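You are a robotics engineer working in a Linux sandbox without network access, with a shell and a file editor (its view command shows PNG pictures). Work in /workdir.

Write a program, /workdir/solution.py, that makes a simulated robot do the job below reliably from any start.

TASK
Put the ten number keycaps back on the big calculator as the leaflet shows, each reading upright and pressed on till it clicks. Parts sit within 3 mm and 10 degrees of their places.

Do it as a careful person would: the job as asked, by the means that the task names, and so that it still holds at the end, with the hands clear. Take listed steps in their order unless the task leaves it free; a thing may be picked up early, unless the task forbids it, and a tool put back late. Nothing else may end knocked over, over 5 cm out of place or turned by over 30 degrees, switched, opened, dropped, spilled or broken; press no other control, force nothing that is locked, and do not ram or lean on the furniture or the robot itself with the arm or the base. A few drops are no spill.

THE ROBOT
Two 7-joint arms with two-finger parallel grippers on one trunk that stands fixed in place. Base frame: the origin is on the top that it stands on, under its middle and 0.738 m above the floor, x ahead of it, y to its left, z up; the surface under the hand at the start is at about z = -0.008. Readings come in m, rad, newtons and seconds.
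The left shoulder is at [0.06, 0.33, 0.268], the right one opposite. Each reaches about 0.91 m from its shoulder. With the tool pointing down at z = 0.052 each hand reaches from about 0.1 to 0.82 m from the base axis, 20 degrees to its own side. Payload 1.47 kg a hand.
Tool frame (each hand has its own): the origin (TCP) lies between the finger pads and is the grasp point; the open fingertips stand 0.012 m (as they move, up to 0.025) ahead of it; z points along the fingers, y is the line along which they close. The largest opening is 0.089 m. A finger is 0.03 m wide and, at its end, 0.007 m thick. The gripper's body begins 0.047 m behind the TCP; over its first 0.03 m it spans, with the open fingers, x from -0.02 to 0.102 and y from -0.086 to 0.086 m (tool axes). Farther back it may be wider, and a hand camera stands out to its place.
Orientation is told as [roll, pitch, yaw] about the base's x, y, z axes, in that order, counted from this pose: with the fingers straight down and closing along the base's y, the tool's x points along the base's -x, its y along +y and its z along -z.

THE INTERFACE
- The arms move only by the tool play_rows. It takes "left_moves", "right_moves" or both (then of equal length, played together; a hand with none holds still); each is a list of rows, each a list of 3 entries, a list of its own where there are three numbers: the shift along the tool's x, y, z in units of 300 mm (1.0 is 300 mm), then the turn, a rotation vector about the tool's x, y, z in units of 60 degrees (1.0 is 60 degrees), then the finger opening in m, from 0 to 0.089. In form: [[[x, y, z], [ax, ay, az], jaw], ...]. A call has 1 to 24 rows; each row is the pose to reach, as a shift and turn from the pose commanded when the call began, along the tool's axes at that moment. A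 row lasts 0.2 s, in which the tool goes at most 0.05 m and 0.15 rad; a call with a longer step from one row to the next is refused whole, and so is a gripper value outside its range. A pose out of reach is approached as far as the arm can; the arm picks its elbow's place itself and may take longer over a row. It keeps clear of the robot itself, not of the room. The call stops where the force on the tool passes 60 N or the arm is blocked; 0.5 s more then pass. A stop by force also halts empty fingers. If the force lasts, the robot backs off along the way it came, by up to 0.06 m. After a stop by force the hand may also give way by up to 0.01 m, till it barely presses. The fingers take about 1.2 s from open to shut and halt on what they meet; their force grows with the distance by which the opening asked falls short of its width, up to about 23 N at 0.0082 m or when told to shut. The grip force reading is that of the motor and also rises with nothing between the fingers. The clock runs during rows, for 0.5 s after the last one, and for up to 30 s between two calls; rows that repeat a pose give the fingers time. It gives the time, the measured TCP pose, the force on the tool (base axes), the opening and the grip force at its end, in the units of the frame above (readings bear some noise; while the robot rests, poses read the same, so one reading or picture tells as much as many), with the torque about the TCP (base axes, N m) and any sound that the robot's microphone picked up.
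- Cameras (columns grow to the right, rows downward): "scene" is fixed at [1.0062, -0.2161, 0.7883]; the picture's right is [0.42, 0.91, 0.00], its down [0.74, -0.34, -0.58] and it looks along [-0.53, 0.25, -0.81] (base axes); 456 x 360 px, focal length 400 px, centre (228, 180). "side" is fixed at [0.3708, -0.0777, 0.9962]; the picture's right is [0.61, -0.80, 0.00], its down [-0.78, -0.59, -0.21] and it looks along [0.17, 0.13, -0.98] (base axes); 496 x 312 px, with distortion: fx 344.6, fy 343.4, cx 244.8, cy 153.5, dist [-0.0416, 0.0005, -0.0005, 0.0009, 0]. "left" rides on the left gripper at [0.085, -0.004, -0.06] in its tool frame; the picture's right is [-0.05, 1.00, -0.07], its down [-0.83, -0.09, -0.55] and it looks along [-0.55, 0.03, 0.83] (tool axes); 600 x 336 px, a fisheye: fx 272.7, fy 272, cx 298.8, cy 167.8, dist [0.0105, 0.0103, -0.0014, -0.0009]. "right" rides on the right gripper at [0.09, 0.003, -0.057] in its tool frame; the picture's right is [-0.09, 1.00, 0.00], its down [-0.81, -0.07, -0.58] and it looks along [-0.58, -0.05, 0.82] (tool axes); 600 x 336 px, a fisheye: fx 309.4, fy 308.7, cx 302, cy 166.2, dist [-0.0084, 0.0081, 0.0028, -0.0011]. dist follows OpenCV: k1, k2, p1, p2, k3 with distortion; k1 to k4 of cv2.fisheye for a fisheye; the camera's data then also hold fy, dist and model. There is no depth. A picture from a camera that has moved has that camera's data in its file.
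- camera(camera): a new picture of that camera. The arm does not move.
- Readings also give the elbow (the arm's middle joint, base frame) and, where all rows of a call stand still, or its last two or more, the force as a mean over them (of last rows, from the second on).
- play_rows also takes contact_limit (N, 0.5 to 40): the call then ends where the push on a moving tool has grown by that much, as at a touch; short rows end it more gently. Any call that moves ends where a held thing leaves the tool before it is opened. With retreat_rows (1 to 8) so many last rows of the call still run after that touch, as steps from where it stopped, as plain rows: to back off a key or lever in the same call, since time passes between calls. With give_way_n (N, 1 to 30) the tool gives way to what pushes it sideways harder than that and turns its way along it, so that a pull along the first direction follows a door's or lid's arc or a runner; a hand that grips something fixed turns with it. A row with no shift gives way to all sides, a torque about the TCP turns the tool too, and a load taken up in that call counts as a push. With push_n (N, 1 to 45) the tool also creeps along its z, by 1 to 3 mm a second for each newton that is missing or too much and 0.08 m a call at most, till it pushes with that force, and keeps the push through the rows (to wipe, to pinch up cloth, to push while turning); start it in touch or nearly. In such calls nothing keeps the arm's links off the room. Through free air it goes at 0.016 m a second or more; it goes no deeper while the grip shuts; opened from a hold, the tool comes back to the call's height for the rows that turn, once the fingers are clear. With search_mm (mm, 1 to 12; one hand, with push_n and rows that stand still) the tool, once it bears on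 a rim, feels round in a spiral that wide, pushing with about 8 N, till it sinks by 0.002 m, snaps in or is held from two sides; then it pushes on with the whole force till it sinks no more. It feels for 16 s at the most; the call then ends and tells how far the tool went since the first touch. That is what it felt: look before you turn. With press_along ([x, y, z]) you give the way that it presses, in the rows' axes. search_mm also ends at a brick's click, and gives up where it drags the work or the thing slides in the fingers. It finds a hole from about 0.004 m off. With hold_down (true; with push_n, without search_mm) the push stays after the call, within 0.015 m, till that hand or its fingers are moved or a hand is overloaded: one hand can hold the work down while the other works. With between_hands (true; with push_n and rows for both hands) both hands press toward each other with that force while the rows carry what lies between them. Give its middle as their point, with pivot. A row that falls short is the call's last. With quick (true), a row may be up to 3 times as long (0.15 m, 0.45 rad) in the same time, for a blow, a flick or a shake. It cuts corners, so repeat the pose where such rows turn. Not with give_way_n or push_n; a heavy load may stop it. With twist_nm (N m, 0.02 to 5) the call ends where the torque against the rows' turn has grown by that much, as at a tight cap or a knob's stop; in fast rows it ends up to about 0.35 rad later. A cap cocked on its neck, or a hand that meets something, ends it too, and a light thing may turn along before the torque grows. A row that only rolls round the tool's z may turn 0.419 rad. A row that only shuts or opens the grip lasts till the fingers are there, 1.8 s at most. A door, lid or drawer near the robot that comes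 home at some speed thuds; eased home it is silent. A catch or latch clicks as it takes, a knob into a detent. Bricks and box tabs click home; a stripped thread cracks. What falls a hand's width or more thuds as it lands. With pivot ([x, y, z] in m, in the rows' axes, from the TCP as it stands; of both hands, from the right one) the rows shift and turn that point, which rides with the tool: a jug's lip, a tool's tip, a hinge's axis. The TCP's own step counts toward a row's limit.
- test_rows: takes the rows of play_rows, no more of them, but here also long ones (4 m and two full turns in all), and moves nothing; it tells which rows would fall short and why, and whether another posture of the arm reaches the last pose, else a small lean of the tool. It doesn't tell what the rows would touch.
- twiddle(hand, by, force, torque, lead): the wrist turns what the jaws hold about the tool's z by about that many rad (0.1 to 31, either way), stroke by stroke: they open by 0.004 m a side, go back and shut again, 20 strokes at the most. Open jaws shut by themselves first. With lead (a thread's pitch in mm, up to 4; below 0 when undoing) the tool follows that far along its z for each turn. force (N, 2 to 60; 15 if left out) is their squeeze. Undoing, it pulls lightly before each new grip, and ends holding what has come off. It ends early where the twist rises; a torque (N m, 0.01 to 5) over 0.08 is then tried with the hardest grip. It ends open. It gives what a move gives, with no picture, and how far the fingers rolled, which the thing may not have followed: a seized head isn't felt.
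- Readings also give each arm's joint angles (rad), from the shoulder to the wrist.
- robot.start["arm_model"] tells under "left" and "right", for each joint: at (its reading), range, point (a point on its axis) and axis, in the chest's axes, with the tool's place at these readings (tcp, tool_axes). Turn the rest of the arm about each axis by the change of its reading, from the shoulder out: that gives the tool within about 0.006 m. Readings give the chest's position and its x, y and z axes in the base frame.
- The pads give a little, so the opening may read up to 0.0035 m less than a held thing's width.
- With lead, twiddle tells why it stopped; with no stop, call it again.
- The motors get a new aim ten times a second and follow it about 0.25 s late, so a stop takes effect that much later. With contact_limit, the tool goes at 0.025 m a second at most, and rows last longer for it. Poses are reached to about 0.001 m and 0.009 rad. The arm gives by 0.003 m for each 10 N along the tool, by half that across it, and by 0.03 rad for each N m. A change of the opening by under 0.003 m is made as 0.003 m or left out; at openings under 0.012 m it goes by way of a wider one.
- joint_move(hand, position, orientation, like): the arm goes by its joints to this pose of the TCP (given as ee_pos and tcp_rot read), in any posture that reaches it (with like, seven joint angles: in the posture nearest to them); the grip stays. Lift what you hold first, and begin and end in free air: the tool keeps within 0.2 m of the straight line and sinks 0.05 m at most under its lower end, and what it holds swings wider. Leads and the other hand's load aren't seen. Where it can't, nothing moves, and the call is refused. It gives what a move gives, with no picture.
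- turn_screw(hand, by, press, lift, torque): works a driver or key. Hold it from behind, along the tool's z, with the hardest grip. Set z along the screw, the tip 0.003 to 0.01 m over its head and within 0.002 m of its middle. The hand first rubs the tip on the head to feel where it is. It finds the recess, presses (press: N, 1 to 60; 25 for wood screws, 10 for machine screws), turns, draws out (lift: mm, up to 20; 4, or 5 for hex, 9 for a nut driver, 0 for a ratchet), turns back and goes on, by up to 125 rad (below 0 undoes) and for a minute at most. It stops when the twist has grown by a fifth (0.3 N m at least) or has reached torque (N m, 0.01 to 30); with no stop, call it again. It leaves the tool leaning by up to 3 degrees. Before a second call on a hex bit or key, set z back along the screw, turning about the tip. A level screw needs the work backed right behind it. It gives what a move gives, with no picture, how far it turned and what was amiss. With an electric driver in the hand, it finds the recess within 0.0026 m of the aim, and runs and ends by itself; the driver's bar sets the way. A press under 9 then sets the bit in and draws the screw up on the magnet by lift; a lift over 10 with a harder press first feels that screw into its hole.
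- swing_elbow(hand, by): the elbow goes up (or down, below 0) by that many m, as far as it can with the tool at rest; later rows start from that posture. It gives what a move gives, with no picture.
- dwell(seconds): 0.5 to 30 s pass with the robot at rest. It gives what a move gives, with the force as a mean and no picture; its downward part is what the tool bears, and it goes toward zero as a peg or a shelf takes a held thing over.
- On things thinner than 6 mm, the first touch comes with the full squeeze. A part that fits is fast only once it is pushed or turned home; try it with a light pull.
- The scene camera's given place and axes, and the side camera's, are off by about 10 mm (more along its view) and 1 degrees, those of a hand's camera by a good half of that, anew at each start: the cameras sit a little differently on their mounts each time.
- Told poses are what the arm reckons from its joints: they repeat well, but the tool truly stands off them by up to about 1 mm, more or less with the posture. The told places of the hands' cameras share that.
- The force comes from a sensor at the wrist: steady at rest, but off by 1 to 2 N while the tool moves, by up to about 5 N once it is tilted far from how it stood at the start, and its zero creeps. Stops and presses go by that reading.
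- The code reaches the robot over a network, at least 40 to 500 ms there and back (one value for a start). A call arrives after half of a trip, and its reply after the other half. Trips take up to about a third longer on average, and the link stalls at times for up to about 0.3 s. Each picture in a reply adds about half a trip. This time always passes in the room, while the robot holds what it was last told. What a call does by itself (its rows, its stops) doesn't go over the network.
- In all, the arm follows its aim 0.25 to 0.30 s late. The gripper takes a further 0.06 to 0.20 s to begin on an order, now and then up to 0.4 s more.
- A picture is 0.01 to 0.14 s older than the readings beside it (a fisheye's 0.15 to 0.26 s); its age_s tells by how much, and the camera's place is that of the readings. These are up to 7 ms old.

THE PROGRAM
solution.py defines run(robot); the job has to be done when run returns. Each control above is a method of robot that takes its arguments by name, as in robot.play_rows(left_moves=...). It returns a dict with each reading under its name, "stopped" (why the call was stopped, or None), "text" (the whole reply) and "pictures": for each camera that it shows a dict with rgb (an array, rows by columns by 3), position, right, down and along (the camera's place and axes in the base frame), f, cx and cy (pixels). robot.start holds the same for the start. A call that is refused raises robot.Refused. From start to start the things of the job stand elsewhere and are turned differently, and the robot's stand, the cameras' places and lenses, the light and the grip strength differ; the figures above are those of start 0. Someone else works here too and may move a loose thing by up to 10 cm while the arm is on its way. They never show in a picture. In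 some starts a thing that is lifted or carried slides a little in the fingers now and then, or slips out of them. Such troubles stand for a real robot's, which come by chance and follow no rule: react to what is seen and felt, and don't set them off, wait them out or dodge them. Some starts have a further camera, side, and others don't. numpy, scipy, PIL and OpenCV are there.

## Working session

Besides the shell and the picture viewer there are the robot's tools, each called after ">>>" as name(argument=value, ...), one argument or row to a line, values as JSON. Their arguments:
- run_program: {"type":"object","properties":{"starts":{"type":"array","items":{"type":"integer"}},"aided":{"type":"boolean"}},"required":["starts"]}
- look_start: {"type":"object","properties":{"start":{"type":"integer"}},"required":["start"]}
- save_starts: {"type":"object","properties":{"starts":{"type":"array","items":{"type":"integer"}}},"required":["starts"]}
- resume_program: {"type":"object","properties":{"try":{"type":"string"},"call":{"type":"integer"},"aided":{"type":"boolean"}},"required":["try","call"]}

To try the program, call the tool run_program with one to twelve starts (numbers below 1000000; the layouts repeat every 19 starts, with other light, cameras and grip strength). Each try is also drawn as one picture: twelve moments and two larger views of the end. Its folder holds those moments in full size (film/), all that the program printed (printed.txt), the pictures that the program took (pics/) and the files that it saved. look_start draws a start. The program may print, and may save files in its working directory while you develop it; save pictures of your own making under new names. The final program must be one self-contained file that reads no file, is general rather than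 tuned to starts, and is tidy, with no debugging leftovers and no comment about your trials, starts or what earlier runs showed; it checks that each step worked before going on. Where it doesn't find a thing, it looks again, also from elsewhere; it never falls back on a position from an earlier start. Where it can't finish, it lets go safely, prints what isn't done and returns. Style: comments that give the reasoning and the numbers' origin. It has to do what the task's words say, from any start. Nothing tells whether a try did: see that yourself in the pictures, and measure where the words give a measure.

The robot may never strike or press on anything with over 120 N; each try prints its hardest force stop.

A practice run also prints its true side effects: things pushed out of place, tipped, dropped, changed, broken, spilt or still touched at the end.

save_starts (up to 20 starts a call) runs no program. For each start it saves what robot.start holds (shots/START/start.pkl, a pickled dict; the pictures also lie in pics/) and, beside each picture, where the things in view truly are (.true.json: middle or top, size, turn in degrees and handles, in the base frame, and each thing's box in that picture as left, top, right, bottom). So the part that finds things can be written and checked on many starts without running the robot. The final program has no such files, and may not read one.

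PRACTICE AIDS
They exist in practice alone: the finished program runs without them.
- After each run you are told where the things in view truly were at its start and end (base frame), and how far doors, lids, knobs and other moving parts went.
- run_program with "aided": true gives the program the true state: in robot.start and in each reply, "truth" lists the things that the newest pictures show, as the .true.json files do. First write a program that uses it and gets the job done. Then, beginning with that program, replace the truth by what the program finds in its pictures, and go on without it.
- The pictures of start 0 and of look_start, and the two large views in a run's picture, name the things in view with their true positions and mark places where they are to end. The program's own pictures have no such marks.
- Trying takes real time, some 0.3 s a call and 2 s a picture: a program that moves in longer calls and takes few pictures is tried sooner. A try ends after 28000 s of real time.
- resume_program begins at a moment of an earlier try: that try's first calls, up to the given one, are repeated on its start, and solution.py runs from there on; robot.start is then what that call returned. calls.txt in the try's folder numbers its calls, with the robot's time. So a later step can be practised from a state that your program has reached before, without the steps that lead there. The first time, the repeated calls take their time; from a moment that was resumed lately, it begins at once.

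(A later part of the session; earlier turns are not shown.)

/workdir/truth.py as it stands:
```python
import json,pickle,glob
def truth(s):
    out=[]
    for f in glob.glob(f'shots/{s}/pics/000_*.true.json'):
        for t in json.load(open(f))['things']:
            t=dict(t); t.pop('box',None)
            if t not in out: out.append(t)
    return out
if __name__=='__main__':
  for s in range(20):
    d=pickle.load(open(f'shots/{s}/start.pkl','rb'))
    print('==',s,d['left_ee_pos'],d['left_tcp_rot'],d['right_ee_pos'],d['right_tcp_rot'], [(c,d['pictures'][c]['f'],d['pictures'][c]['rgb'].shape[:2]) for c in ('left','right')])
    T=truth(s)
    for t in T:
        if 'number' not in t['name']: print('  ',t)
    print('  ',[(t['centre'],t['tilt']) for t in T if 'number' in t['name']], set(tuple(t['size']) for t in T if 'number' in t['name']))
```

```bash
cd /workdir; python3 -c "
from truth import *
for s in (0,19,15,12,7,8):
    print(s,[(t['centre'],t['yaw'],t['tilt'],t['foot_top_z']) for t in truth(s) if 'number' in t['name']])
import numpy as np
from scipy.spatial.transform import Rotation as R
for s in range(20):
    d=pickle.load(open(f'shots/{s}/start.pkl','rb'))
    for h in ('left','right'):
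        p=d['pictures'][h]
        Rt=R.from_euler('xyz',d[h+'_tcp_rot']).as_matrix()@np.diag([-1,1,-1])
        print(s,h,np.round(Rt.T@(p['position']-d[h+'_ee_pos']),4),np.round(Rt.T@p['along'],2),np.round(Rt.T@p['right'],2),p['f'],p['cx'],p['cy'])
"
cat > solution.py <<'E'
import numpy as np, pickle
from scipy.spatial.transform import Rotation as R
R0=np.diag([-1.,1,-1])
def run(robot):
    log=[]
    def go(h,p,rpy):
        try:
            r=robot.joint_move(hand=h,position=list(p),orientation=list(rpy))
        except robot.Refused as e:
            print('refused',p,rpy,e); return
        print(r['text'])
        robot.dwell(seconds=0.5)
        r=robot.camera(camera=h); log.append(r)
        print(r.keys(), r['text'])
    go('right',(0.36,-0.3,0.3),(0,0,0))
    go('left',(0.36,0.05,0.28),(0,-0.35,0))
    go('left',(0.42,0.06,0.22),(0,-0.4,0))
    go('left',(0.42,-0.05,0.22),(0,-0.4,0))
    go('left',(0.42,0.08,0.11),(0,-0.4,0))
    go('left',(0.43,-0.03,0.11),(0,-0.4,0))
    go('left',(0.33,0.02,0.16),(0,0.3,0))
    go('left',(0.29,0.02,0.10),(0,0.5,0))
    go('left',(0.26,0.02,0.08),(0,0,0))
    go('left',(0.28,0.29,0.06),(0,0,0))
    go('left',(0.32,0.3,0.10),(0,0.5,0))
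    go('right',(0.42,-0.15,0.22),(0,-0.4,0))
    go('right',(0.43,-0.16,0.11),(0,-0.4,0))
    go('right',(0.3,-0.2,0.05),(0,0,0))
    pickle.dump(log,open('log.pkl','wb'))
E
```

```text
0 [([0.376, 0.022, 0.003], -114.0, 0, [-0.004, 0.009]), ([0.314, -0.016, 0.003], -166.0, 0, [-0.004, 0.009]), ([0.337, 0.168, 0.003], -67.0, 0, [-0.004, 0.009]), ([0.205, 0.126, 0.003], -33.0, 0, [-0.004, 0.009]), ([0.177, 0.0, 0.003], -100.0, 0, [-0.004, 0.009]), ([0.721, 0.131, 0.003], 97.0, 0, [-0.004, 0.009]), ([0.843, -0.01, -0.001], 154.0, 0, [-0.008, 0.005]), ([0.674, 0.195, 0.003], 81.0, 0, [-0.004, 0.009]), ([0.745, 0.213, 0.003], 34.0, 0, [-0.004, 0.009]), ([0.829, 0.17, 0.003], 51.0, 0, [-0.004, 0.009])]
19 [([0.376, 0.022, 0.003], -114.0, 0, [-0.004, 0.009]), ([0.314, -0.016, 0.003], -166.0, 0, [-0.004, 0.009]), ([0.337, 0.168, 0.003], -67.0, 0, [-0.004, 0.009]), ([0.205, 0.126, 0.003], -33.0, 0, [-0.004, 0.009]), ([0.177, 0.0, 0.003], -100.0, 0, [-0.004, 0.009]), ([0.721, 0.131, 0.003], 97.0, 0, [-0.004, 0.009]), ([0.843, -0.01, -0.001], 154.0, 0, [-0.008, 0.005]), ([0.674, 0.195, 0.003], 81.0, 0, [-0.004, 0.009]), ([0.745, 0.213, 0.003], 34.0, 0, [-0.004, 0.009]), ([0.829, 0.17, 0.003], 51.0, 0, [-0.004, 0.009])]
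15 [([0.218, 0.017, 0.004], -83.0, 180, [-0.002, 0.011]), ([0.184, 0.123, 0.008], 73.0, 0, [0.001, 0.015]), ([0.343, 0.104, 0.008], 50.0, 0, [0.001, 0.015]), ([0.216, 0.181, 0.008], -84.0, 0, [0.001, 0.015]), ([0.194, 0.254, 0.008], -30.0, 0, [0.001, 0.015]), ([0.271, -0.263, 0.008], -159.0, 0, [0.001, 0.015]), ([0.285, -0.332, 0.008], 28.0, 0, [0.001, 0.015]), ([0.329, -0.235, 0.008], -73.0, 0, [0.001, 0.015]), ([0.347, -0.285, 0.008], 162.0, 0, [0.001, 0.015]), ([0.327, -0.362, 0.008], -161.0, 0, [0.001, 0.015])]
12 [([0.282, 0.276, 0.014], 54.0, 0, [0.007, 0.021]), ([0.416, 0.353, 0.006], 27.0, 0, [0.0, 0.013]), ([0.392, 0.228, 0.006], 70.0, 0, [0.0, 0.013]), ([0.456, 0.227, 0.006], -153.0, 0, [0.0, 0.013]), ([0.466, 0.343, 0.006], 80.0, 0, [0.0, 0.013]), ([0.131, -0.015, 0.006], 80.0, 0, [0.0, 0.013]), ([0.078, -0.113, 0.006], -146.0, 0, [0.0, 0.013]), ([0.248, -0.093, 0.006], -27.0, 0, [0.0, 0.013]), ([0.191, -0.211, 0.006], -78.0, 0, [0.0, 0.013]), ([0.076, -0.162, 0.006], 57.0, 0, [0.0, 0.013])]
7 [([0.276, 0.199, 0.004], 96.0, 0, [-0.003, 0.011]), ([0.309, 0.286, 0.004], -28.0, 0, [-0.003, 0.011]), ([0.317, 0.233, 0.004], -122.0, 0, [-0.003, 0.011]), ([0.414, 0.241, 0.004], -83.0, 0, [-0.003, 0.011]), ([0.346, 0.366, 0.004], -27.0, 0, [-0.003, 0.011]), ([0.28, -0.186, 0.004], -40.0, 0, [-0.003, 0.011]), ([0.251, -0.268, 0.01], 132.0, 25, [-0.003, 0.022]), ([0.345, -0.159, 0.004], 177.0, 0, [-0.003, 0.011]), ([0.357, -0.291, 0.004], 108.0, 0, [-0.003, 0.011]), ([0.311, -0.331, 0.004], 161.0, 0, [-0.003, 0.011])]
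8 [([0.256, 0.251, 0.009], -145.0, 0, [0.003, 0.016]), ([0.263, 0.321, 0.009], -77.0, 0, [0.003, 0.016]), ([0.386, 0.262, 0.009], 30.0, 0, [0.003, 0.016]), ([0.35, 0.351, 0.009], -158.0, 0, [0.003, 0.016]), ([0.279, 0.365, 0.009], -34.0, 0, [0.003, 0.016]), ([0.272, -0.156, 0.009], 34.0, 0, [0.003, 0.016]), ([0.163, -0.252, 0.006], -36.0, 0, [-0.001, 0.012]), ([0.424, -0.164, 0.014], -118.0, 26, [0.003, 0.026]), ([0.386, -0.272, 0.009], 100.0, 0, [0.003, 0.016]), ([0.288, -0.294, 0.009], 177.0, 0, [0.003, 0.016])]
0 left [ 0.0849 -0.0023 -0.0599] [-0.55  0.03  0.83] [-0.05  1.   -0.07] 272.7 298.8 167.8
0 right [ 0.0893  0.0025 -0.0576] [-0.58 -0.05  0.82] [-0.09  1.    0.  ] 309.4 302.0 166.2
1 left [ 0.0845  0.0055 -0.0573] [-0.53  0.06  0.84] [ 0.03  1.   -0.05] 276.0 309.2 176.3
1 right [ 0.0877 -0.0015 -0.058 ] [-0.5  -0.06  0.86] [-0.03  1.    0.05] 280.4 318.0 171.7
2 left [ 0.0875  0.0031 -0.0608] [-0.46  0.05  0.88] [-0.03  1.   -0.07] 283.3 309.9 162.1
2 right [ 0.0899  0.0034 -0.0589] [-0.55  0.    0.84] [-0.06  1.   -0.04] 301.4 282.0 163.7
3 left [ 0.0847  0.0048 -0.0599] [-0.53 -0.03  0.85] [0.01 1.   0.04] 284.0 290.2 169.0
3 right [ 0.0897  0.0032 -0.0631] [-0.47  0.04  0.88] [ 0.03  1.   -0.03] 286.4 297.7 174.5
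4 left [ 0.0903  0.0042 -0.059 ] [-0.56  0.04  0.83] [-0.    1.   -0.05] 267.2 297.6 164.6
4 right [ 0.0948  0.0025 -0.0621] [-0.46  0.    0.89] [-0.03  1.   -0.02] 284.8 296.9 164.7
5 left [ 0.0874 -0.001  -0.0573] [-0.51  0.05  0.86] [ 0.09  1.   -0.01] 280.7 303.6 169.2
5 right [ 0.085   0.0051 -0.0595] [-0.54  0.03  0.84] [ 0.04  1.   -0.01] 284.3 307.8 166.0
6 left [ 0.0921  0.0026 -0.0614] [-0.51  0.06  0.86] [-0.02  1.   -0.08] 305.4 294.7 174.4
6 right [ 0.0875 -0.0014 -0.0586] [-0.55 -0.06  0.83] [-0.05  1.    0.04] 275.0 291.5 159.8
7 left [ 0.0902  0.001  -0.0572] [-0.57  0.03  0.82] [-0.06  0.99 -0.08] 301.6 305.4 163.7
7 right [ 0.0844  0.0011 -0.0566] [-0.45 -0.03  0.89] [-0.09  1.   -0.01] 305.3 289.6 163.2
8 left [ 0.0907 -0.0036 -0.0565] [-0.54 -0.06  0.84] [-0.11  0.99 -0.01] 298.2 288.1 165.7
8 right [ 0.0854  0.0009 -0.0615] [-0.56 -0.06  0.82] [-0.04  1.    0.05] 273.6 305.5 167.5
9 left [ 0.0858  0.0081 -0.0577] [-0.51  0.02  0.86] [0.06 1.   0.02] 272.5 310.0 164.5
9 right [ 0.0956 -0.0067 -0.0619] [-0.5  -0.04  0.87] [0.   1.   0.05] 300.7 289.8 172.6
10 left [ 0.0897  0.0023 -0.0568] [-0.45 -0.04  0.89] [0.05 1.   0.08] 283.3 286.5 169.0
10 right [ 0.0889 -0.0032 -0.057 ] [-0.47 -0.01  0.88] [0.09 0.99 0.06] 270.7 284.6 166.3
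11 left [ 0.0861  0.0027 -0.0595] [-0.48 -0.03  0.88] [-0.01  1.    0.03] 280.0 288.6 168.4
11 right [ 0.0858 -0.006  -0.0576] [-0.58  0.04  0.81] [0.08 1.   0.01] 285.4 299.1 159.8
12 left [ 0.091  -0.0033 -0.0567] [-0.5   0.06  0.86] [ 0.08  1.   -0.02] 281.7 298.0 163.7
12 right [ 0.087  -0.0055 -0.0562] [-0.53  0.04  0.84] [-0.01  1.   -0.06] 266.9 307.4 166.1
13 left [ 0.086   0.0006 -0.0592] [-0.47  0.05  0.88] [ 0.11  0.99 -0.  ] 269.5 302.2 178.1
13 right [ 0.0852 -0.0015 -0.0579] [-0.52 -0.02  0.85] [-0.05  1.   -0.01] 310.9 305.7 172.5
14 left [ 0.0871  0.0027 -0.0593] [-0.54  0.04  0.84] [0.1  1.   0.01] 278.0 298.6 166.3
14 right [ 0.0855 -0.0031 -0.0583] [-0.44 -0.02  0.9 ] [-0.07  1.   -0.02] 294.4 286.6 169.6
15 left [ 0.0926  0.0052 -0.0596] [-0.46 -0.05  0.89] [-0.03  1.    0.04] 286.1 318.0 157.9
15 right [ 0.0864  0.0049 -0.0576] [-0.55 -0.06  0.83] [-0.1   0.99 -0.  ] 296.9 297.5 165.4
16 left [ 0.0843 -0.001  -0.0594] [-0.58  0.06  0.81] [0.1 1.  0. ] 277.2 288.5 157.9
16 right [ 0.0916  0.     -0.054 ] [-0.58  0.04  0.81] [0.1  1.   0.02] 290.5 318.0 166.0
17 left [ 0.091  -0.002  -0.0577] [-0.55  0.01  0.84] [-0.02  1.   -0.03] 282.6 305.2 162.9
17 right [ 0.088   0.0002 -0.0576] [-0.51  0.01  0.86] [-0.02  1.   -0.02] 279.0 298.7 170.8
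18 left [ 0.0913 -0.0026 -0.0589] [-0.59 -0.04  0.81] [-0.08  1.   -0.01] 288.3 290.1 165.4
18 right [ 0.0871 -0.0045 -0.0612] [-0.51 -0.03  0.86] [0.06 1.   0.07] 277.0 295.2 160.4
19 left [ 0.0874  0.0057 -0.0571] [-0.45 -0.01  0.89] [-0.07  1.   -0.03] 295.9 303.2 168.2
19 right [ 0.0858  0.0005 -0.0628] [-0.51 -0.05  0.86] [-0.06  1.    0.02] 285.5 300.4 171.4
```

>>> run_program(
  starts=[2],
  aided=true,
)

```text
start 2: the program ran to its end; ended at 49 s after 42 calls; force stops 0; side effects: none; picture: runs/003_start2/film.png
truly, at the start (base frame, m): big desk calculator middle [0.314, 0.022, 0.026], turned -95.0 degrees; number keycap middle [0.228, 0.187, 0.009], turned 136.0 degrees; number keycap middle [0.266, 0.274, 0.009], turned -33.0 degrees; number keycap middle [0.398, 0.171, 0.009], turned -86.0 degrees; number keycap middle [0.309, 0.312, 0.009], turned 118.0 degrees; number keycap middle [0.343, 0.347, 0.009], turned 87.0 degrees; number keycap middle [0.223, -0.158, 0.009], turned 104.0 degrees; number keycap middle [0.187, -0.228, 0.009], turned 120.0 degrees; number keycap middle [0.303, -0.185, 0.009], turned 9.0 degrees; number keycap middle [0.351, -0.231, 0.009], turned 131.0 degrees; number keycap middle [0.24, -0.32, 0.009], turned 12.0 degrees; blue keycap tray middle [0.345, 0.286, 0.004], turned -103.0 degrees; calculator leaflet middle [0.573, -0.048, 0.13], turned -91.0 degrees; brown keycap tray middle [0.273, -0.227, 0.004], turned -99.0 degrees
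truly, at the end (base frame, m): big desk calculator middle [0.314, 0.022, 0.026], turned -95.0 degrees; number keycap middle [0.228, 0.187, 0.009], turned 136.0 degrees; number keycap middle [0.266, 0.274, 0.009], turned -33.0 degrees; number keycap middle [0.398, 0.171, 0.009], turned -86.0 degrees; number keycap middle [0.309, 0.312, 0.009], turned 118.0 degrees; number keycap middle [0.343, 0.347, 0.009], turned 87.0 degrees; number keycap middle [0.223, -0.158, 0.009], turned 104.0 degrees; number keycap middle [0.187, -0.228, 0.009], turned 120.0 degrees; number keycap middle [0.303, -0.185, 0.009], turned 9.0 degrees; number keycap middle [0.344, -0.294, 0.009], turned 127.0 degrees; number keycap middle [0.24, -0.32, 0.009], turned 12.0 degrees; brown keycap tray middle [0.273, -0.227, 0.004], turned -99.0 degrees; blue keycap tray middle [0.345, 0.286, 0.004], turned -103.0 degrees; calculator leaflet middle [0.573, -0.048, 0.13], turned -91.0 degrees
0.0001, 0.0], [0.0001, 1.0, 0.0], [0.0, 0.0, 1.0]]
dict_keys(['stopped', 'text', 'taken', 'truth', 'pictures']) taken
time_s: 40.1
left_ee_pos: [0.3201, 0.2999, 0.0998]
left_tcp_rot: [-0.002, 0.498, 0.0]
left_ft_force: [-0.7, -0.3, -0.7]
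left_ft_torque: [0.04, -0.04, -0.05]
left_grip_width: 0.0888
left_grasp_force: 0.0
left_joint angles: [1.354, -0.232, -1.265, 2.506, -0.157, 1.213, -2.896]
left_elbow: [0.098, 0.3918, 0.5572]
right_ee_pos: [0.4199, -0.1494, 0.2198]
right_tcp_rot: [-0.002, -0.4, 0.0]
right_ft_force: [0.2, 0.0, -0.3]
right_ft_torque: [0.02, -0.01, 0.0]
right_grip_width: 0.0888
right_grasp_force: 0.0
right_joint angles: [0.995, -0.478, -0.431, 2.585, -0.625, 0.745, -2.154]
right_elbow: [0.028, -0.4189, 0.55]
chest position: [-0.0002, -0.0001, 0.2681]
chest axes: [[1.0, 0.0001, 0.0], [-0.0001, 1.0, 0.0], [0.0, 0.0, 1.0]]
dict_keys(['stopped', 'text', 'taken', 'truth', 'pictures']) taken
time_s: 43.4
left_ee_pos: [0.3202, 0.2998, 0.0998]
left_tcp_rot: [-0.002, 0.498, 0.0]
left_ft_force: [-0.8, -0.3, -0.7]
left_ft_torque: [0.03, -0.05, -0.05]
left_grip_width: 0.0888
left_grasp_force: 0.1
left_joint angles: [1.354, -0.232, -1.265, 2.505, -0.157, 1.213, -2.896]
left_elbow: [0.098, 0.3918, 0.5572]
right_ee_pos: [0.4301, -0.1594, 0.1099]
right_tcp_rot: [-0.004, -0.398, -0.002]
right_ft_force: [0.0, 0.4, -0.2]
right_ft_torque: [-0.03, -0.01, -0.03]
right_grip_width: 0.0888
right_grasp_force: 0.1
right_joint angles: [0.668, -0.154, -0.257, 2.702, -0.738, 0.295, -2.051]
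right_elbow: [0.0722, -0.337, 0.565]
chest position: [-0.0002, -0.0001, 0.2681]
chest axes: [[1.0, 0.0, 0.0], [0.0, 1.0, 0.0], [0.0, 0.0, 1.0]]
dict_keys(['stopped', 'text', 'taken', 'truth', 'pictures']) taken
time_s: 46.8
left_ee_pos: [0.3202, 0.2995, 0.0998]
left_tcp_rot: [-0.002, 0.498, 0.0]
left_ft_force: [-0.7, -0.4, -0.7]
left_ft_torque: [0.05, -0.04, -0.05]
left_grip_width: 0.0888
left_grasp_force: 0.0
left_joint angles: [1.354, -0.232, -1.265, 2.505, -0.155, 1.213, -2.896]
left_elbow: [0.098, 0.3909, 0.5571]
right_ee_pos: [0.2996, -0.1999, 0.0497]
right_tcp_rot: [0.003, -0.001, 0.002]
right_ft_force: [0.0, 0.0, -0.4]
right_ft_torque: [0.0, 0.01, 0.0]
right_grip_width: 0.0888
right_grasp_force: 0.1
right_joint angles: [0.946, -0.316, -0.536, 2.934, -0.332, 0.503, -2.419]
right_elbow: [0.053, -0.3849, 0.561]
chest position: [-0.0002, -0.0001, 0.2681]
chest axes: [[1.0, 0.0, 0.0], [0.0, 1.0, 0.0], [0.0, 0.0, 1.0]]
dict_keys(['stopped', 'text', 'taken', 'truth', 'pictures']) taken
```

```bash
cd /workdir; ls -R runs/003_start2 | head -80; head -30 runs/003_start2/calls.txt; head -30 runs/003_start2/printed.txt
cat > sheet.py <<'E'
import sys,glob,cv2,numpy as np,os
def sheet(files,out,cols=3,scale=1):
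    ims=[]
    for f in files:
        im=cv2.imread(f) if isinstance(f,str) else f
        if scale!=1: im=cv2.resize(im,None,fx=scale,fy=scale,interpolation=cv2.INTER_CUBIC if scale>1 else cv2.INTER_AREA)
        if isinstance(f,str): cv2.putText(im,os.path.basename(f)[:-4],(5,15),0,0.5,(0,255,255),1)
        ims.append(im)
    H=max(i.shape[0] for i in ims);W=max(i.shape[1] for i in ims)
    rows=(len(ims)+cols-1)//cols
    o=np.zeros((rows*H,cols*W,3),np.uint8)
    for k,i in enumerate(ims):
        if i.ndim==2: i=np.dstack([i]*3)
        o[k//cols*H:k//cols*H+i.shape[0],k%cols*W:k%cols*W+i.shape[1]]=i
    cv2.imwrite(out,o)
if __name__=='__main__':
    sheet(sys.argv[4:],sys.argv[1],int(sys.argv[2]),float(sys.argv[3]))
E
python3 sheet.py v/a.png 3 1 runs/003_start2/pics/*[1-9]*.png
```

```text
runs/003_start2:
calls.txt
film
film.png
log.pkl
pics
printed.txt
solution.py

runs/003_start2/film:
00_0s.png
01_6s.png
02_12s.png
03_12s.png
04_18s.png
05_24s.png
06_30s.png
07_36s.png
08_42s.png
09_42s.png
10_47s.png
11_49s.png

runs/003_start2/pics:
000_left.json
000_left.png
000_right.json
000_right.png
000_scene.json
000_scene.png
000_side.json
000_side.png
003_right.json
003_right.png
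007_left.json
007_left.png
010_left.json
010_left.png
014_left.json
014_left.png
017_left.json
017_left.png
021_left.json
021_left.png
025_left.json
025_left.png
028_left.json
028_left.png
032_left.json
032_left.png
035_left.json
035_left.png
039_left.json
039_left.png
042_right.json
042_right.png
046_right.json
046_right.png
050_right.json
050_right.png
1 1.4 s joint_move
2 2.7 s dwell
3 3.0 s camera
4 5.0 s joint_move
5 6.2 s dwell
6 6.5 s camera
7 8.1 s joint_move
8 9.3 s dwell
9 9.6 s camera
10 11.1 s joint_move
11 12.4 s dwell
12 12.7 s camera
13 14.4 s joint_move
14 15.7 s dwell
15 16.0 s camera
16 18.3 s joint_move
17 19.6 s dwell
18 19.9 s camera
19 22.7 s joint_move
20 24.0 s dwell
21 24.3 s camera
22 25.6 s joint_move
23 26.9 s dwell
24 27.2 s camera
25 29.0 s joint_move
26 30.3 s dwell
27 30.6 s camera
28 32.9 s joint_move
29 34.2 s dwell
30 34.5 s camera
time_s: 1.4
left_ee_pos: [0.4124, 0.2118, 0.2689]
left_tcp_rot: [0.0, 0.0, 0.003]
left_ft_force: [-0.1, -0.2, 0.1]
left_ft_torque: [0.03, -0.01, 0.01]
left_grip_width: 0.0888
left_grasp_force: 0.1
left_joint angles: [1.246, -0.522, -0.766, 2.262, -0.368, 1.29, -2.482]
left_elbow: [0.058, 0.4491, 0.541]
right_ee_pos: [0.3599, -0.3005, 0.2997]
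right_tcp_rot: [0.002, 0.002, 0.0]
right_ft_force: [-0.2, 0.0, 0.1]
right_ft_torque: [0.01, -0.04, 0.0]
right_grip_width: 0.0888
right_grasp_force: 0.0
right_joint angles: [0.967, -0.798, -0.609, 2.356, -0.421, 1.492, -2.592]
right_elbow: [-0.017, -0.495, 0.504]
chest position: [-0.0002, -0.0001, 0.2681]
chest axes: [[1.0, -0.0001, 0.0], [0.0001, 1.0, 0.0], [0.0, 0.0, 1.0]]
dict_keys(['stopped', 'text', 'taken', 'truth', 'pictures']) taken
time_s: 5.0
left_ee_pos: [0.3594, 0.0498, 0.2799]
left_tcp_rot: [0.0, -0.349, -0.002]
left_ft_force: [0.3, 0.0, 0.3]
left_ft_torque: [0.01, 0.06, 0.02]
left_grip_width: 0.0888
left_grasp_force: 0.1
left_joint angles: [1.239, -0.424, -0.312, 2.356, -0.48, 1.028, -1.986]
left_elbow: [0.051, 0.406, 0.556]
right_ee_pos: [0.3601, -0.3002, 0.2998]
```

View /workdir/v/a.png

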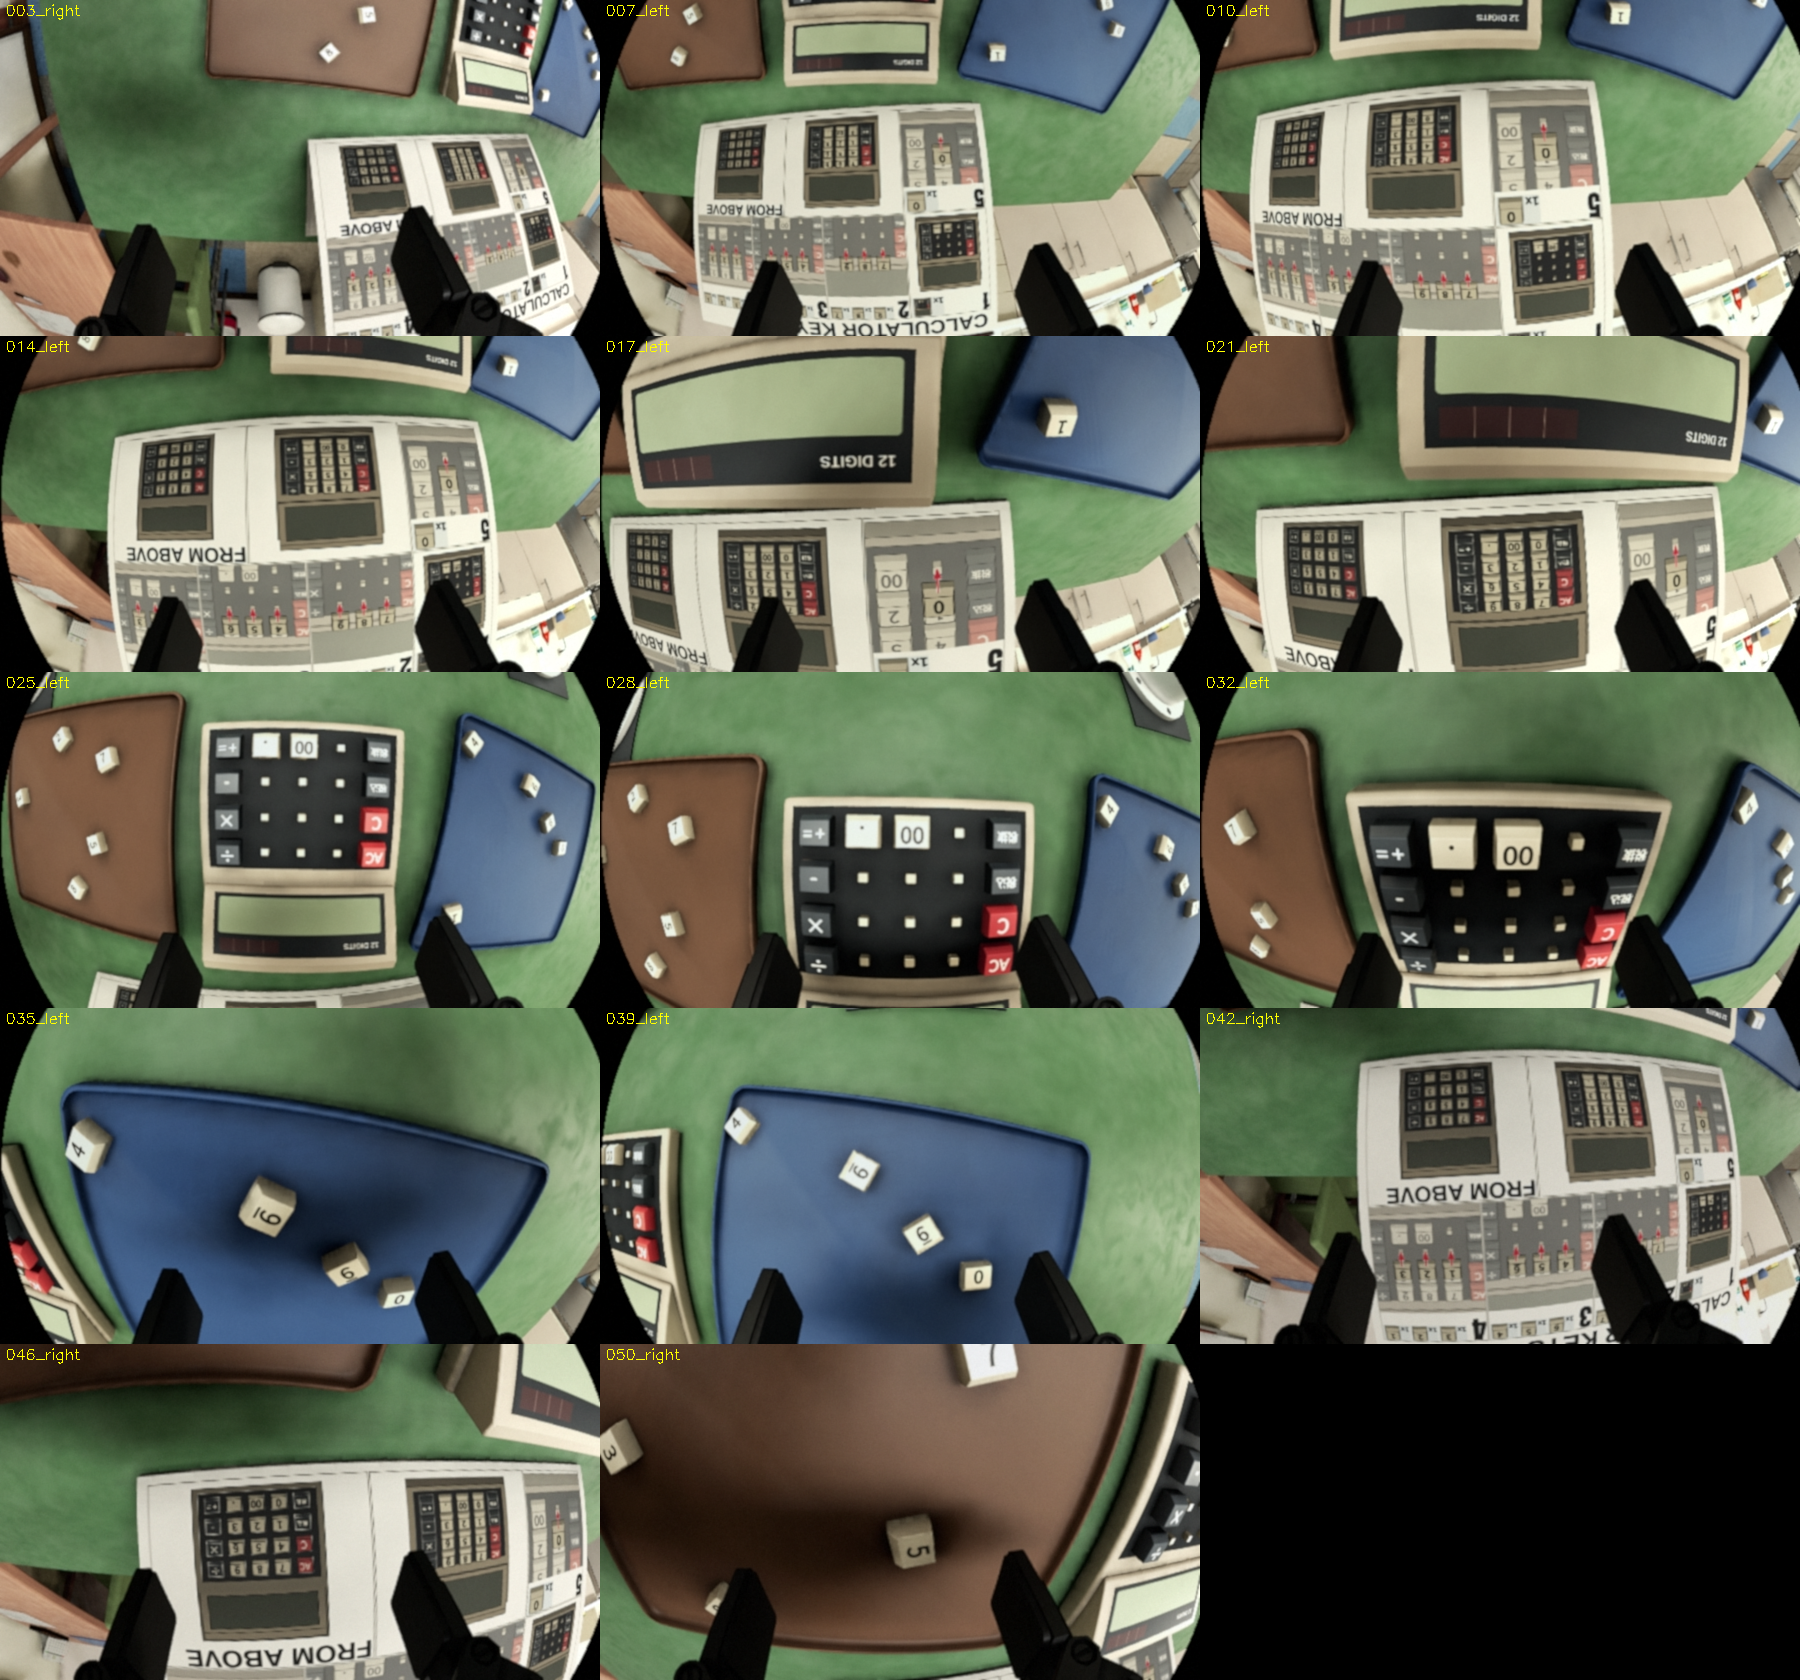

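View /workdir/runs/003_start2/film.png

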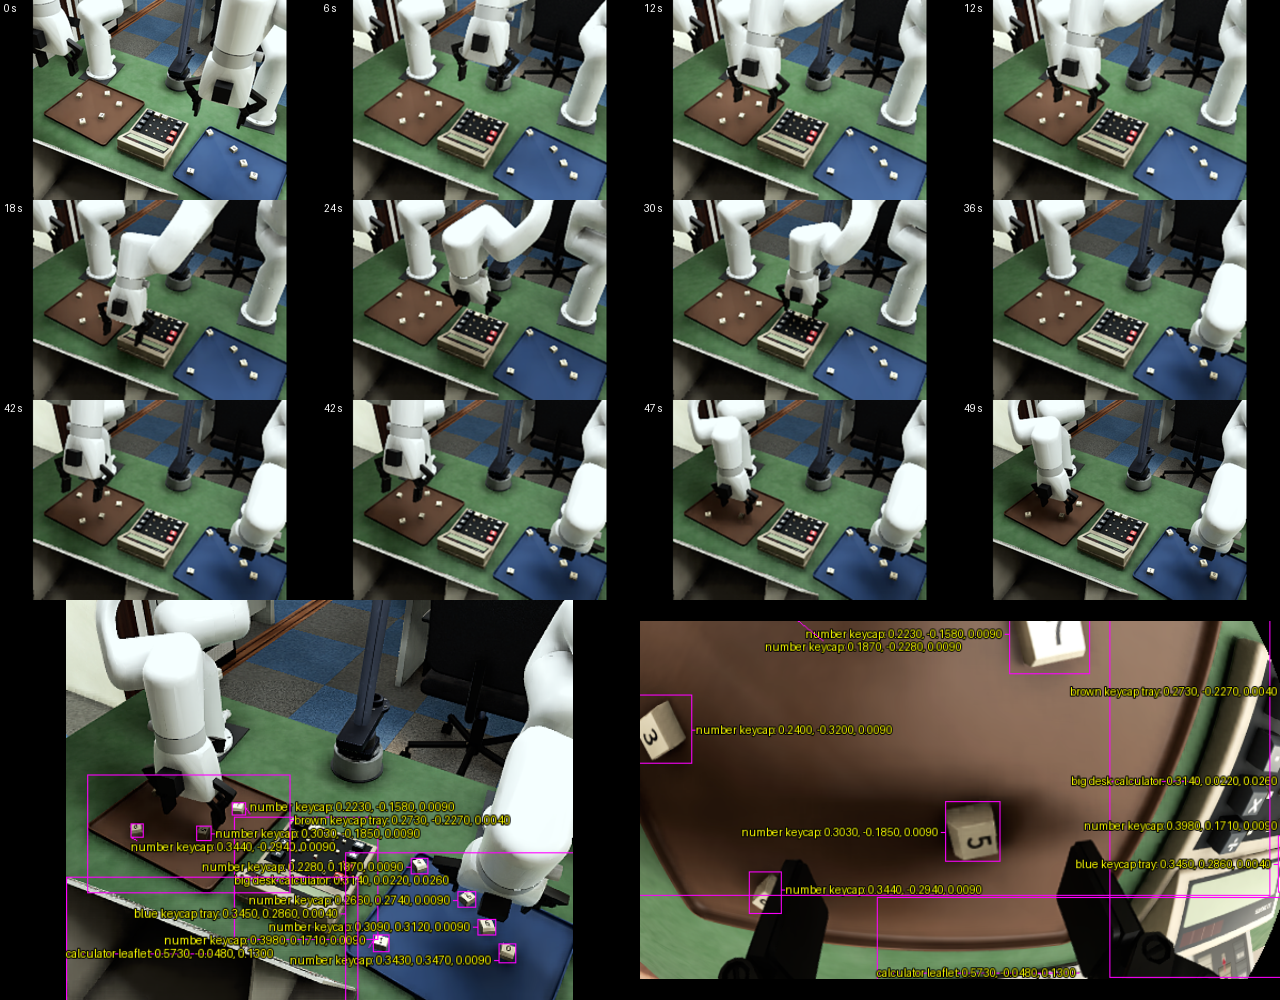

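```bash
cd /workdir; cat > geo.py <<'E'
import numpy as np, cv2, pickle, json
from scipy.spatial.transform import Rotation as Rot
def Rz(a): return Rot.from_euler('z',a).as_matrix()
def project(p,P):
    P=np.asarray(P,float); d=P-np.asarray(p['position'])
    x=d@np.asarray(p['right']);y=d@np.asarray(p['down']);z=d@np.asarray(p['along'])
    m=p.get('model'); fy=p.get('fy',p['f'])
    if m=='fisheye':
        r=np.hypot(x,y)+1e-12; t=np.arctan2(r,z);k=p['dist']
        td=t*(1+k[0]*t**2+k[1]*t**4+k[2]*t**6+k[3]*t**8)
        u,v=x/r*td,y/r*td
    else:
        u,v=x/z,y/z
        if m=='radial':
            k=p['dist'];r2=u*u+v*v;g=1+k[0]*r2+k[1]*r2**2+k[4]*r2**3
            u,v=u*g+2*k[2]*u*v+k[3]*(r2+2*u*u),v*g+k[2]*(r2+2*v*v)+2*k[3]*u*v
    return np.stack([p['cx']+p['f']*u,p['cy']+fy*v],-1)
def rect(p,o,ex,ey,w,h,res):
    xs=(np.arange(int(w/res))+.5)*res-w/2; ys=h/2-(np.arange(int(h/res))+.5)*res
    P=np.asarray(o)+xs[None,:,None]*np.asarray(ex)+ys[:,None,None]*np.asarray(ey)
    uv=project(p,P).astype(np.float32)
    return cv2.remap(np.ascontiguousarray(p['rgb'][...,::-1]),uv[...,0],uv[...,1],cv2.INTER_CUBIC)
def loadpic(f):
    p=json.load(open(f[:-4]+'.json')); p['rgb']=cv2.imread(f)[...,::-1].copy(); return p
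E
cat > t1.py <<'E'
from geo import *; from truth import *; from sheet import sheet
ims=[]
for s in range(20):
    d=pickle.load(open(f'shots/{s}/start.pkl','rb'))
    L=[t for t in truth(s) if 'leaflet' in t['name']][0]
    R=Rz(np.radians(L['yaw'])); a=np.radians(55)
    ey=R@[0,np.cos(a),np.sin(a)];n=np.cross(R[:,0],ey)
    best=None
    for c,p in d['pictures'].items():
        o=np.array(L['centre'])+ey*0.05
        uv=project(p,[o,o+R[:,0]*.01,o+ey*.01]); 
        A=-((uv[1]-uv[0])[0]*(uv[2]-uv[0])[1]-(uv[1]-uv[0])[1]*(uv[2]-uv[0])[0])
        im=rect(p,L['centre'],R[:,0],ey,.46,.36,.001)
        sc=A*(im[60:180].max(-1)>40).mean()**3
        if best is None or sc>best[0]: best=(sc,im)
    ims.append(best[1])
sheet(ims,'v/a.png',4)
log=pickle.load(open('runs/003_start2/log.pkl','rb'))
L=[t for t in truth(2) if 'leaflet' in t['name']][0]
R=Rz(np.radians(L['yaw']));ey=R@[0,np.cos(a),np.sin(a)]
ims=[rect(list(log[i]['pictures'].values())[0],L['centre'],R[:,0],ey,.46,.36,.0006) for i in (1,11)]
C=[t for t in truth(2) if 'big' in t['name']][0];R=Rz(np.radians(C['yaw']))
ims+=[rect(list(log[i]['pictures'].values())[0],np.array(C['centre'])+R@[0,-0.03,0.012],R[:,0],R[:,1],.19,.15,.00025) for i in (7,8)]
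sheet(ims,'v/b.png',2)
print(log[7]['truth'])
E
python3 t1.py; python3 sheet.py v/c.png 2 1.5 runs/002_start15/pics/*.png
```

```text
[{'name': 'big desk calculator', 'centre': [0.314, 0.022, 0.026], 'size': [0.166, 0.2, 0.056], 'yaw': -95.0, 'tilt': 0, 'foot_top_z': [-0.002, 0.054]}, {'name': 'number keycap', 'centre': [0.228, 0.187, 0.009], 'size': [0.02, 0.019, 0.013], 'yaw': 136.0, 'tilt': 0, 'foot_top_z': [0.002, 0.015]}, {'name': 'number keycap', 'centre': [0.266, 0.274, 0.009], 'size': [0.02, 0.019, 0.013], 'yaw': -33.0, 'tilt': 0, 'foot_top_z': [0.002, 0.015]}, {'name': 'number keycap', 'centre': [0.398, 0.171, 0.009], 'size': [0.02, 0.019, 0.013], 'yaw': -86.0, 'tilt': 0, 'foot_top_z': [0.002, 0.015]}, {'name': 'number keycap', 'centre': [0.309, 0.312, 0.009], 'size': [0.02, 0.019, 0.013], 'yaw': 118.0, 'tilt': 0, 'foot_top_z': [0.002, 0.015]}, {'name': 'number keycap', 'centre': [0.343, 0.347, 0.009], 'size': [0.02, 0.019, 0.013], 'yaw': 87.0, 'tilt': 0, 'foot_top_z': [0.002, 0.015]}, {'name': 'number keycap', 'centre': [0.223, -0.158, 0.009], 'size': [0.02, 0.019, 0.013], 'yaw': 104.0, 'tilt': 0, 'foot_top_z': [0.002, 0.015]}, {'name': 'number keycap', 'centre': [0.187, -0.228, 0.009], 'size': [0.02, 0.019, 0.013], 'yaw': 120.0, 'tilt': 0, 'foot_top_z': [0.002, 0.015]}, {'name': 'number keycap', 'centre': [0.303, -0.185, 0.009], 'size': [0.02, 0.019, 0.013], 'yaw': 9.0, 'tilt': 0, 'foot_top_z': [0.002, 0.015]}, {'name': 'number keycap', 'centre': [0.351, -0.231, 0.009], 'size': [0.02, 0.019, 0.013], 'yaw': 131.0, 'tilt': 0, 'foot_top_z': [0.002, 0.015]}, {'name': 'number keycap', 'centre': [0.24, -0.32, 0.009], 'size': [0.02, 0.019, 0.013], 'yaw': 12.0, 'tilt': 0, 'foot_top_z': [0.002, 0.015]}, {'name': 'brown keycap tray', 'centre': [0.273, -0.227, 0.004], 'size':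 [0.277, 0.245, 0.013], 'yaw': -99.0, 'tilt': 0, 'foot_top_z': [-0.002, 0.011]}, {'name': 'calculator leaflet', 'centre': [0.573, -0.048, 0.13], 'size': [0.42, 0.193, 0.265], 'yaw': -91.0, 'tilt': 0, 'foot_top_z': [-0.002, 0.263]}, {'name': 'blue keycap tray', 'centre': [0.345, 0.286, 0.004], 'size': [0.277, 0.245, 0.013], 'yaw': -103.0, 'tilt': 0, 'foot_top_z': [-0.002, 0.011]}]
```

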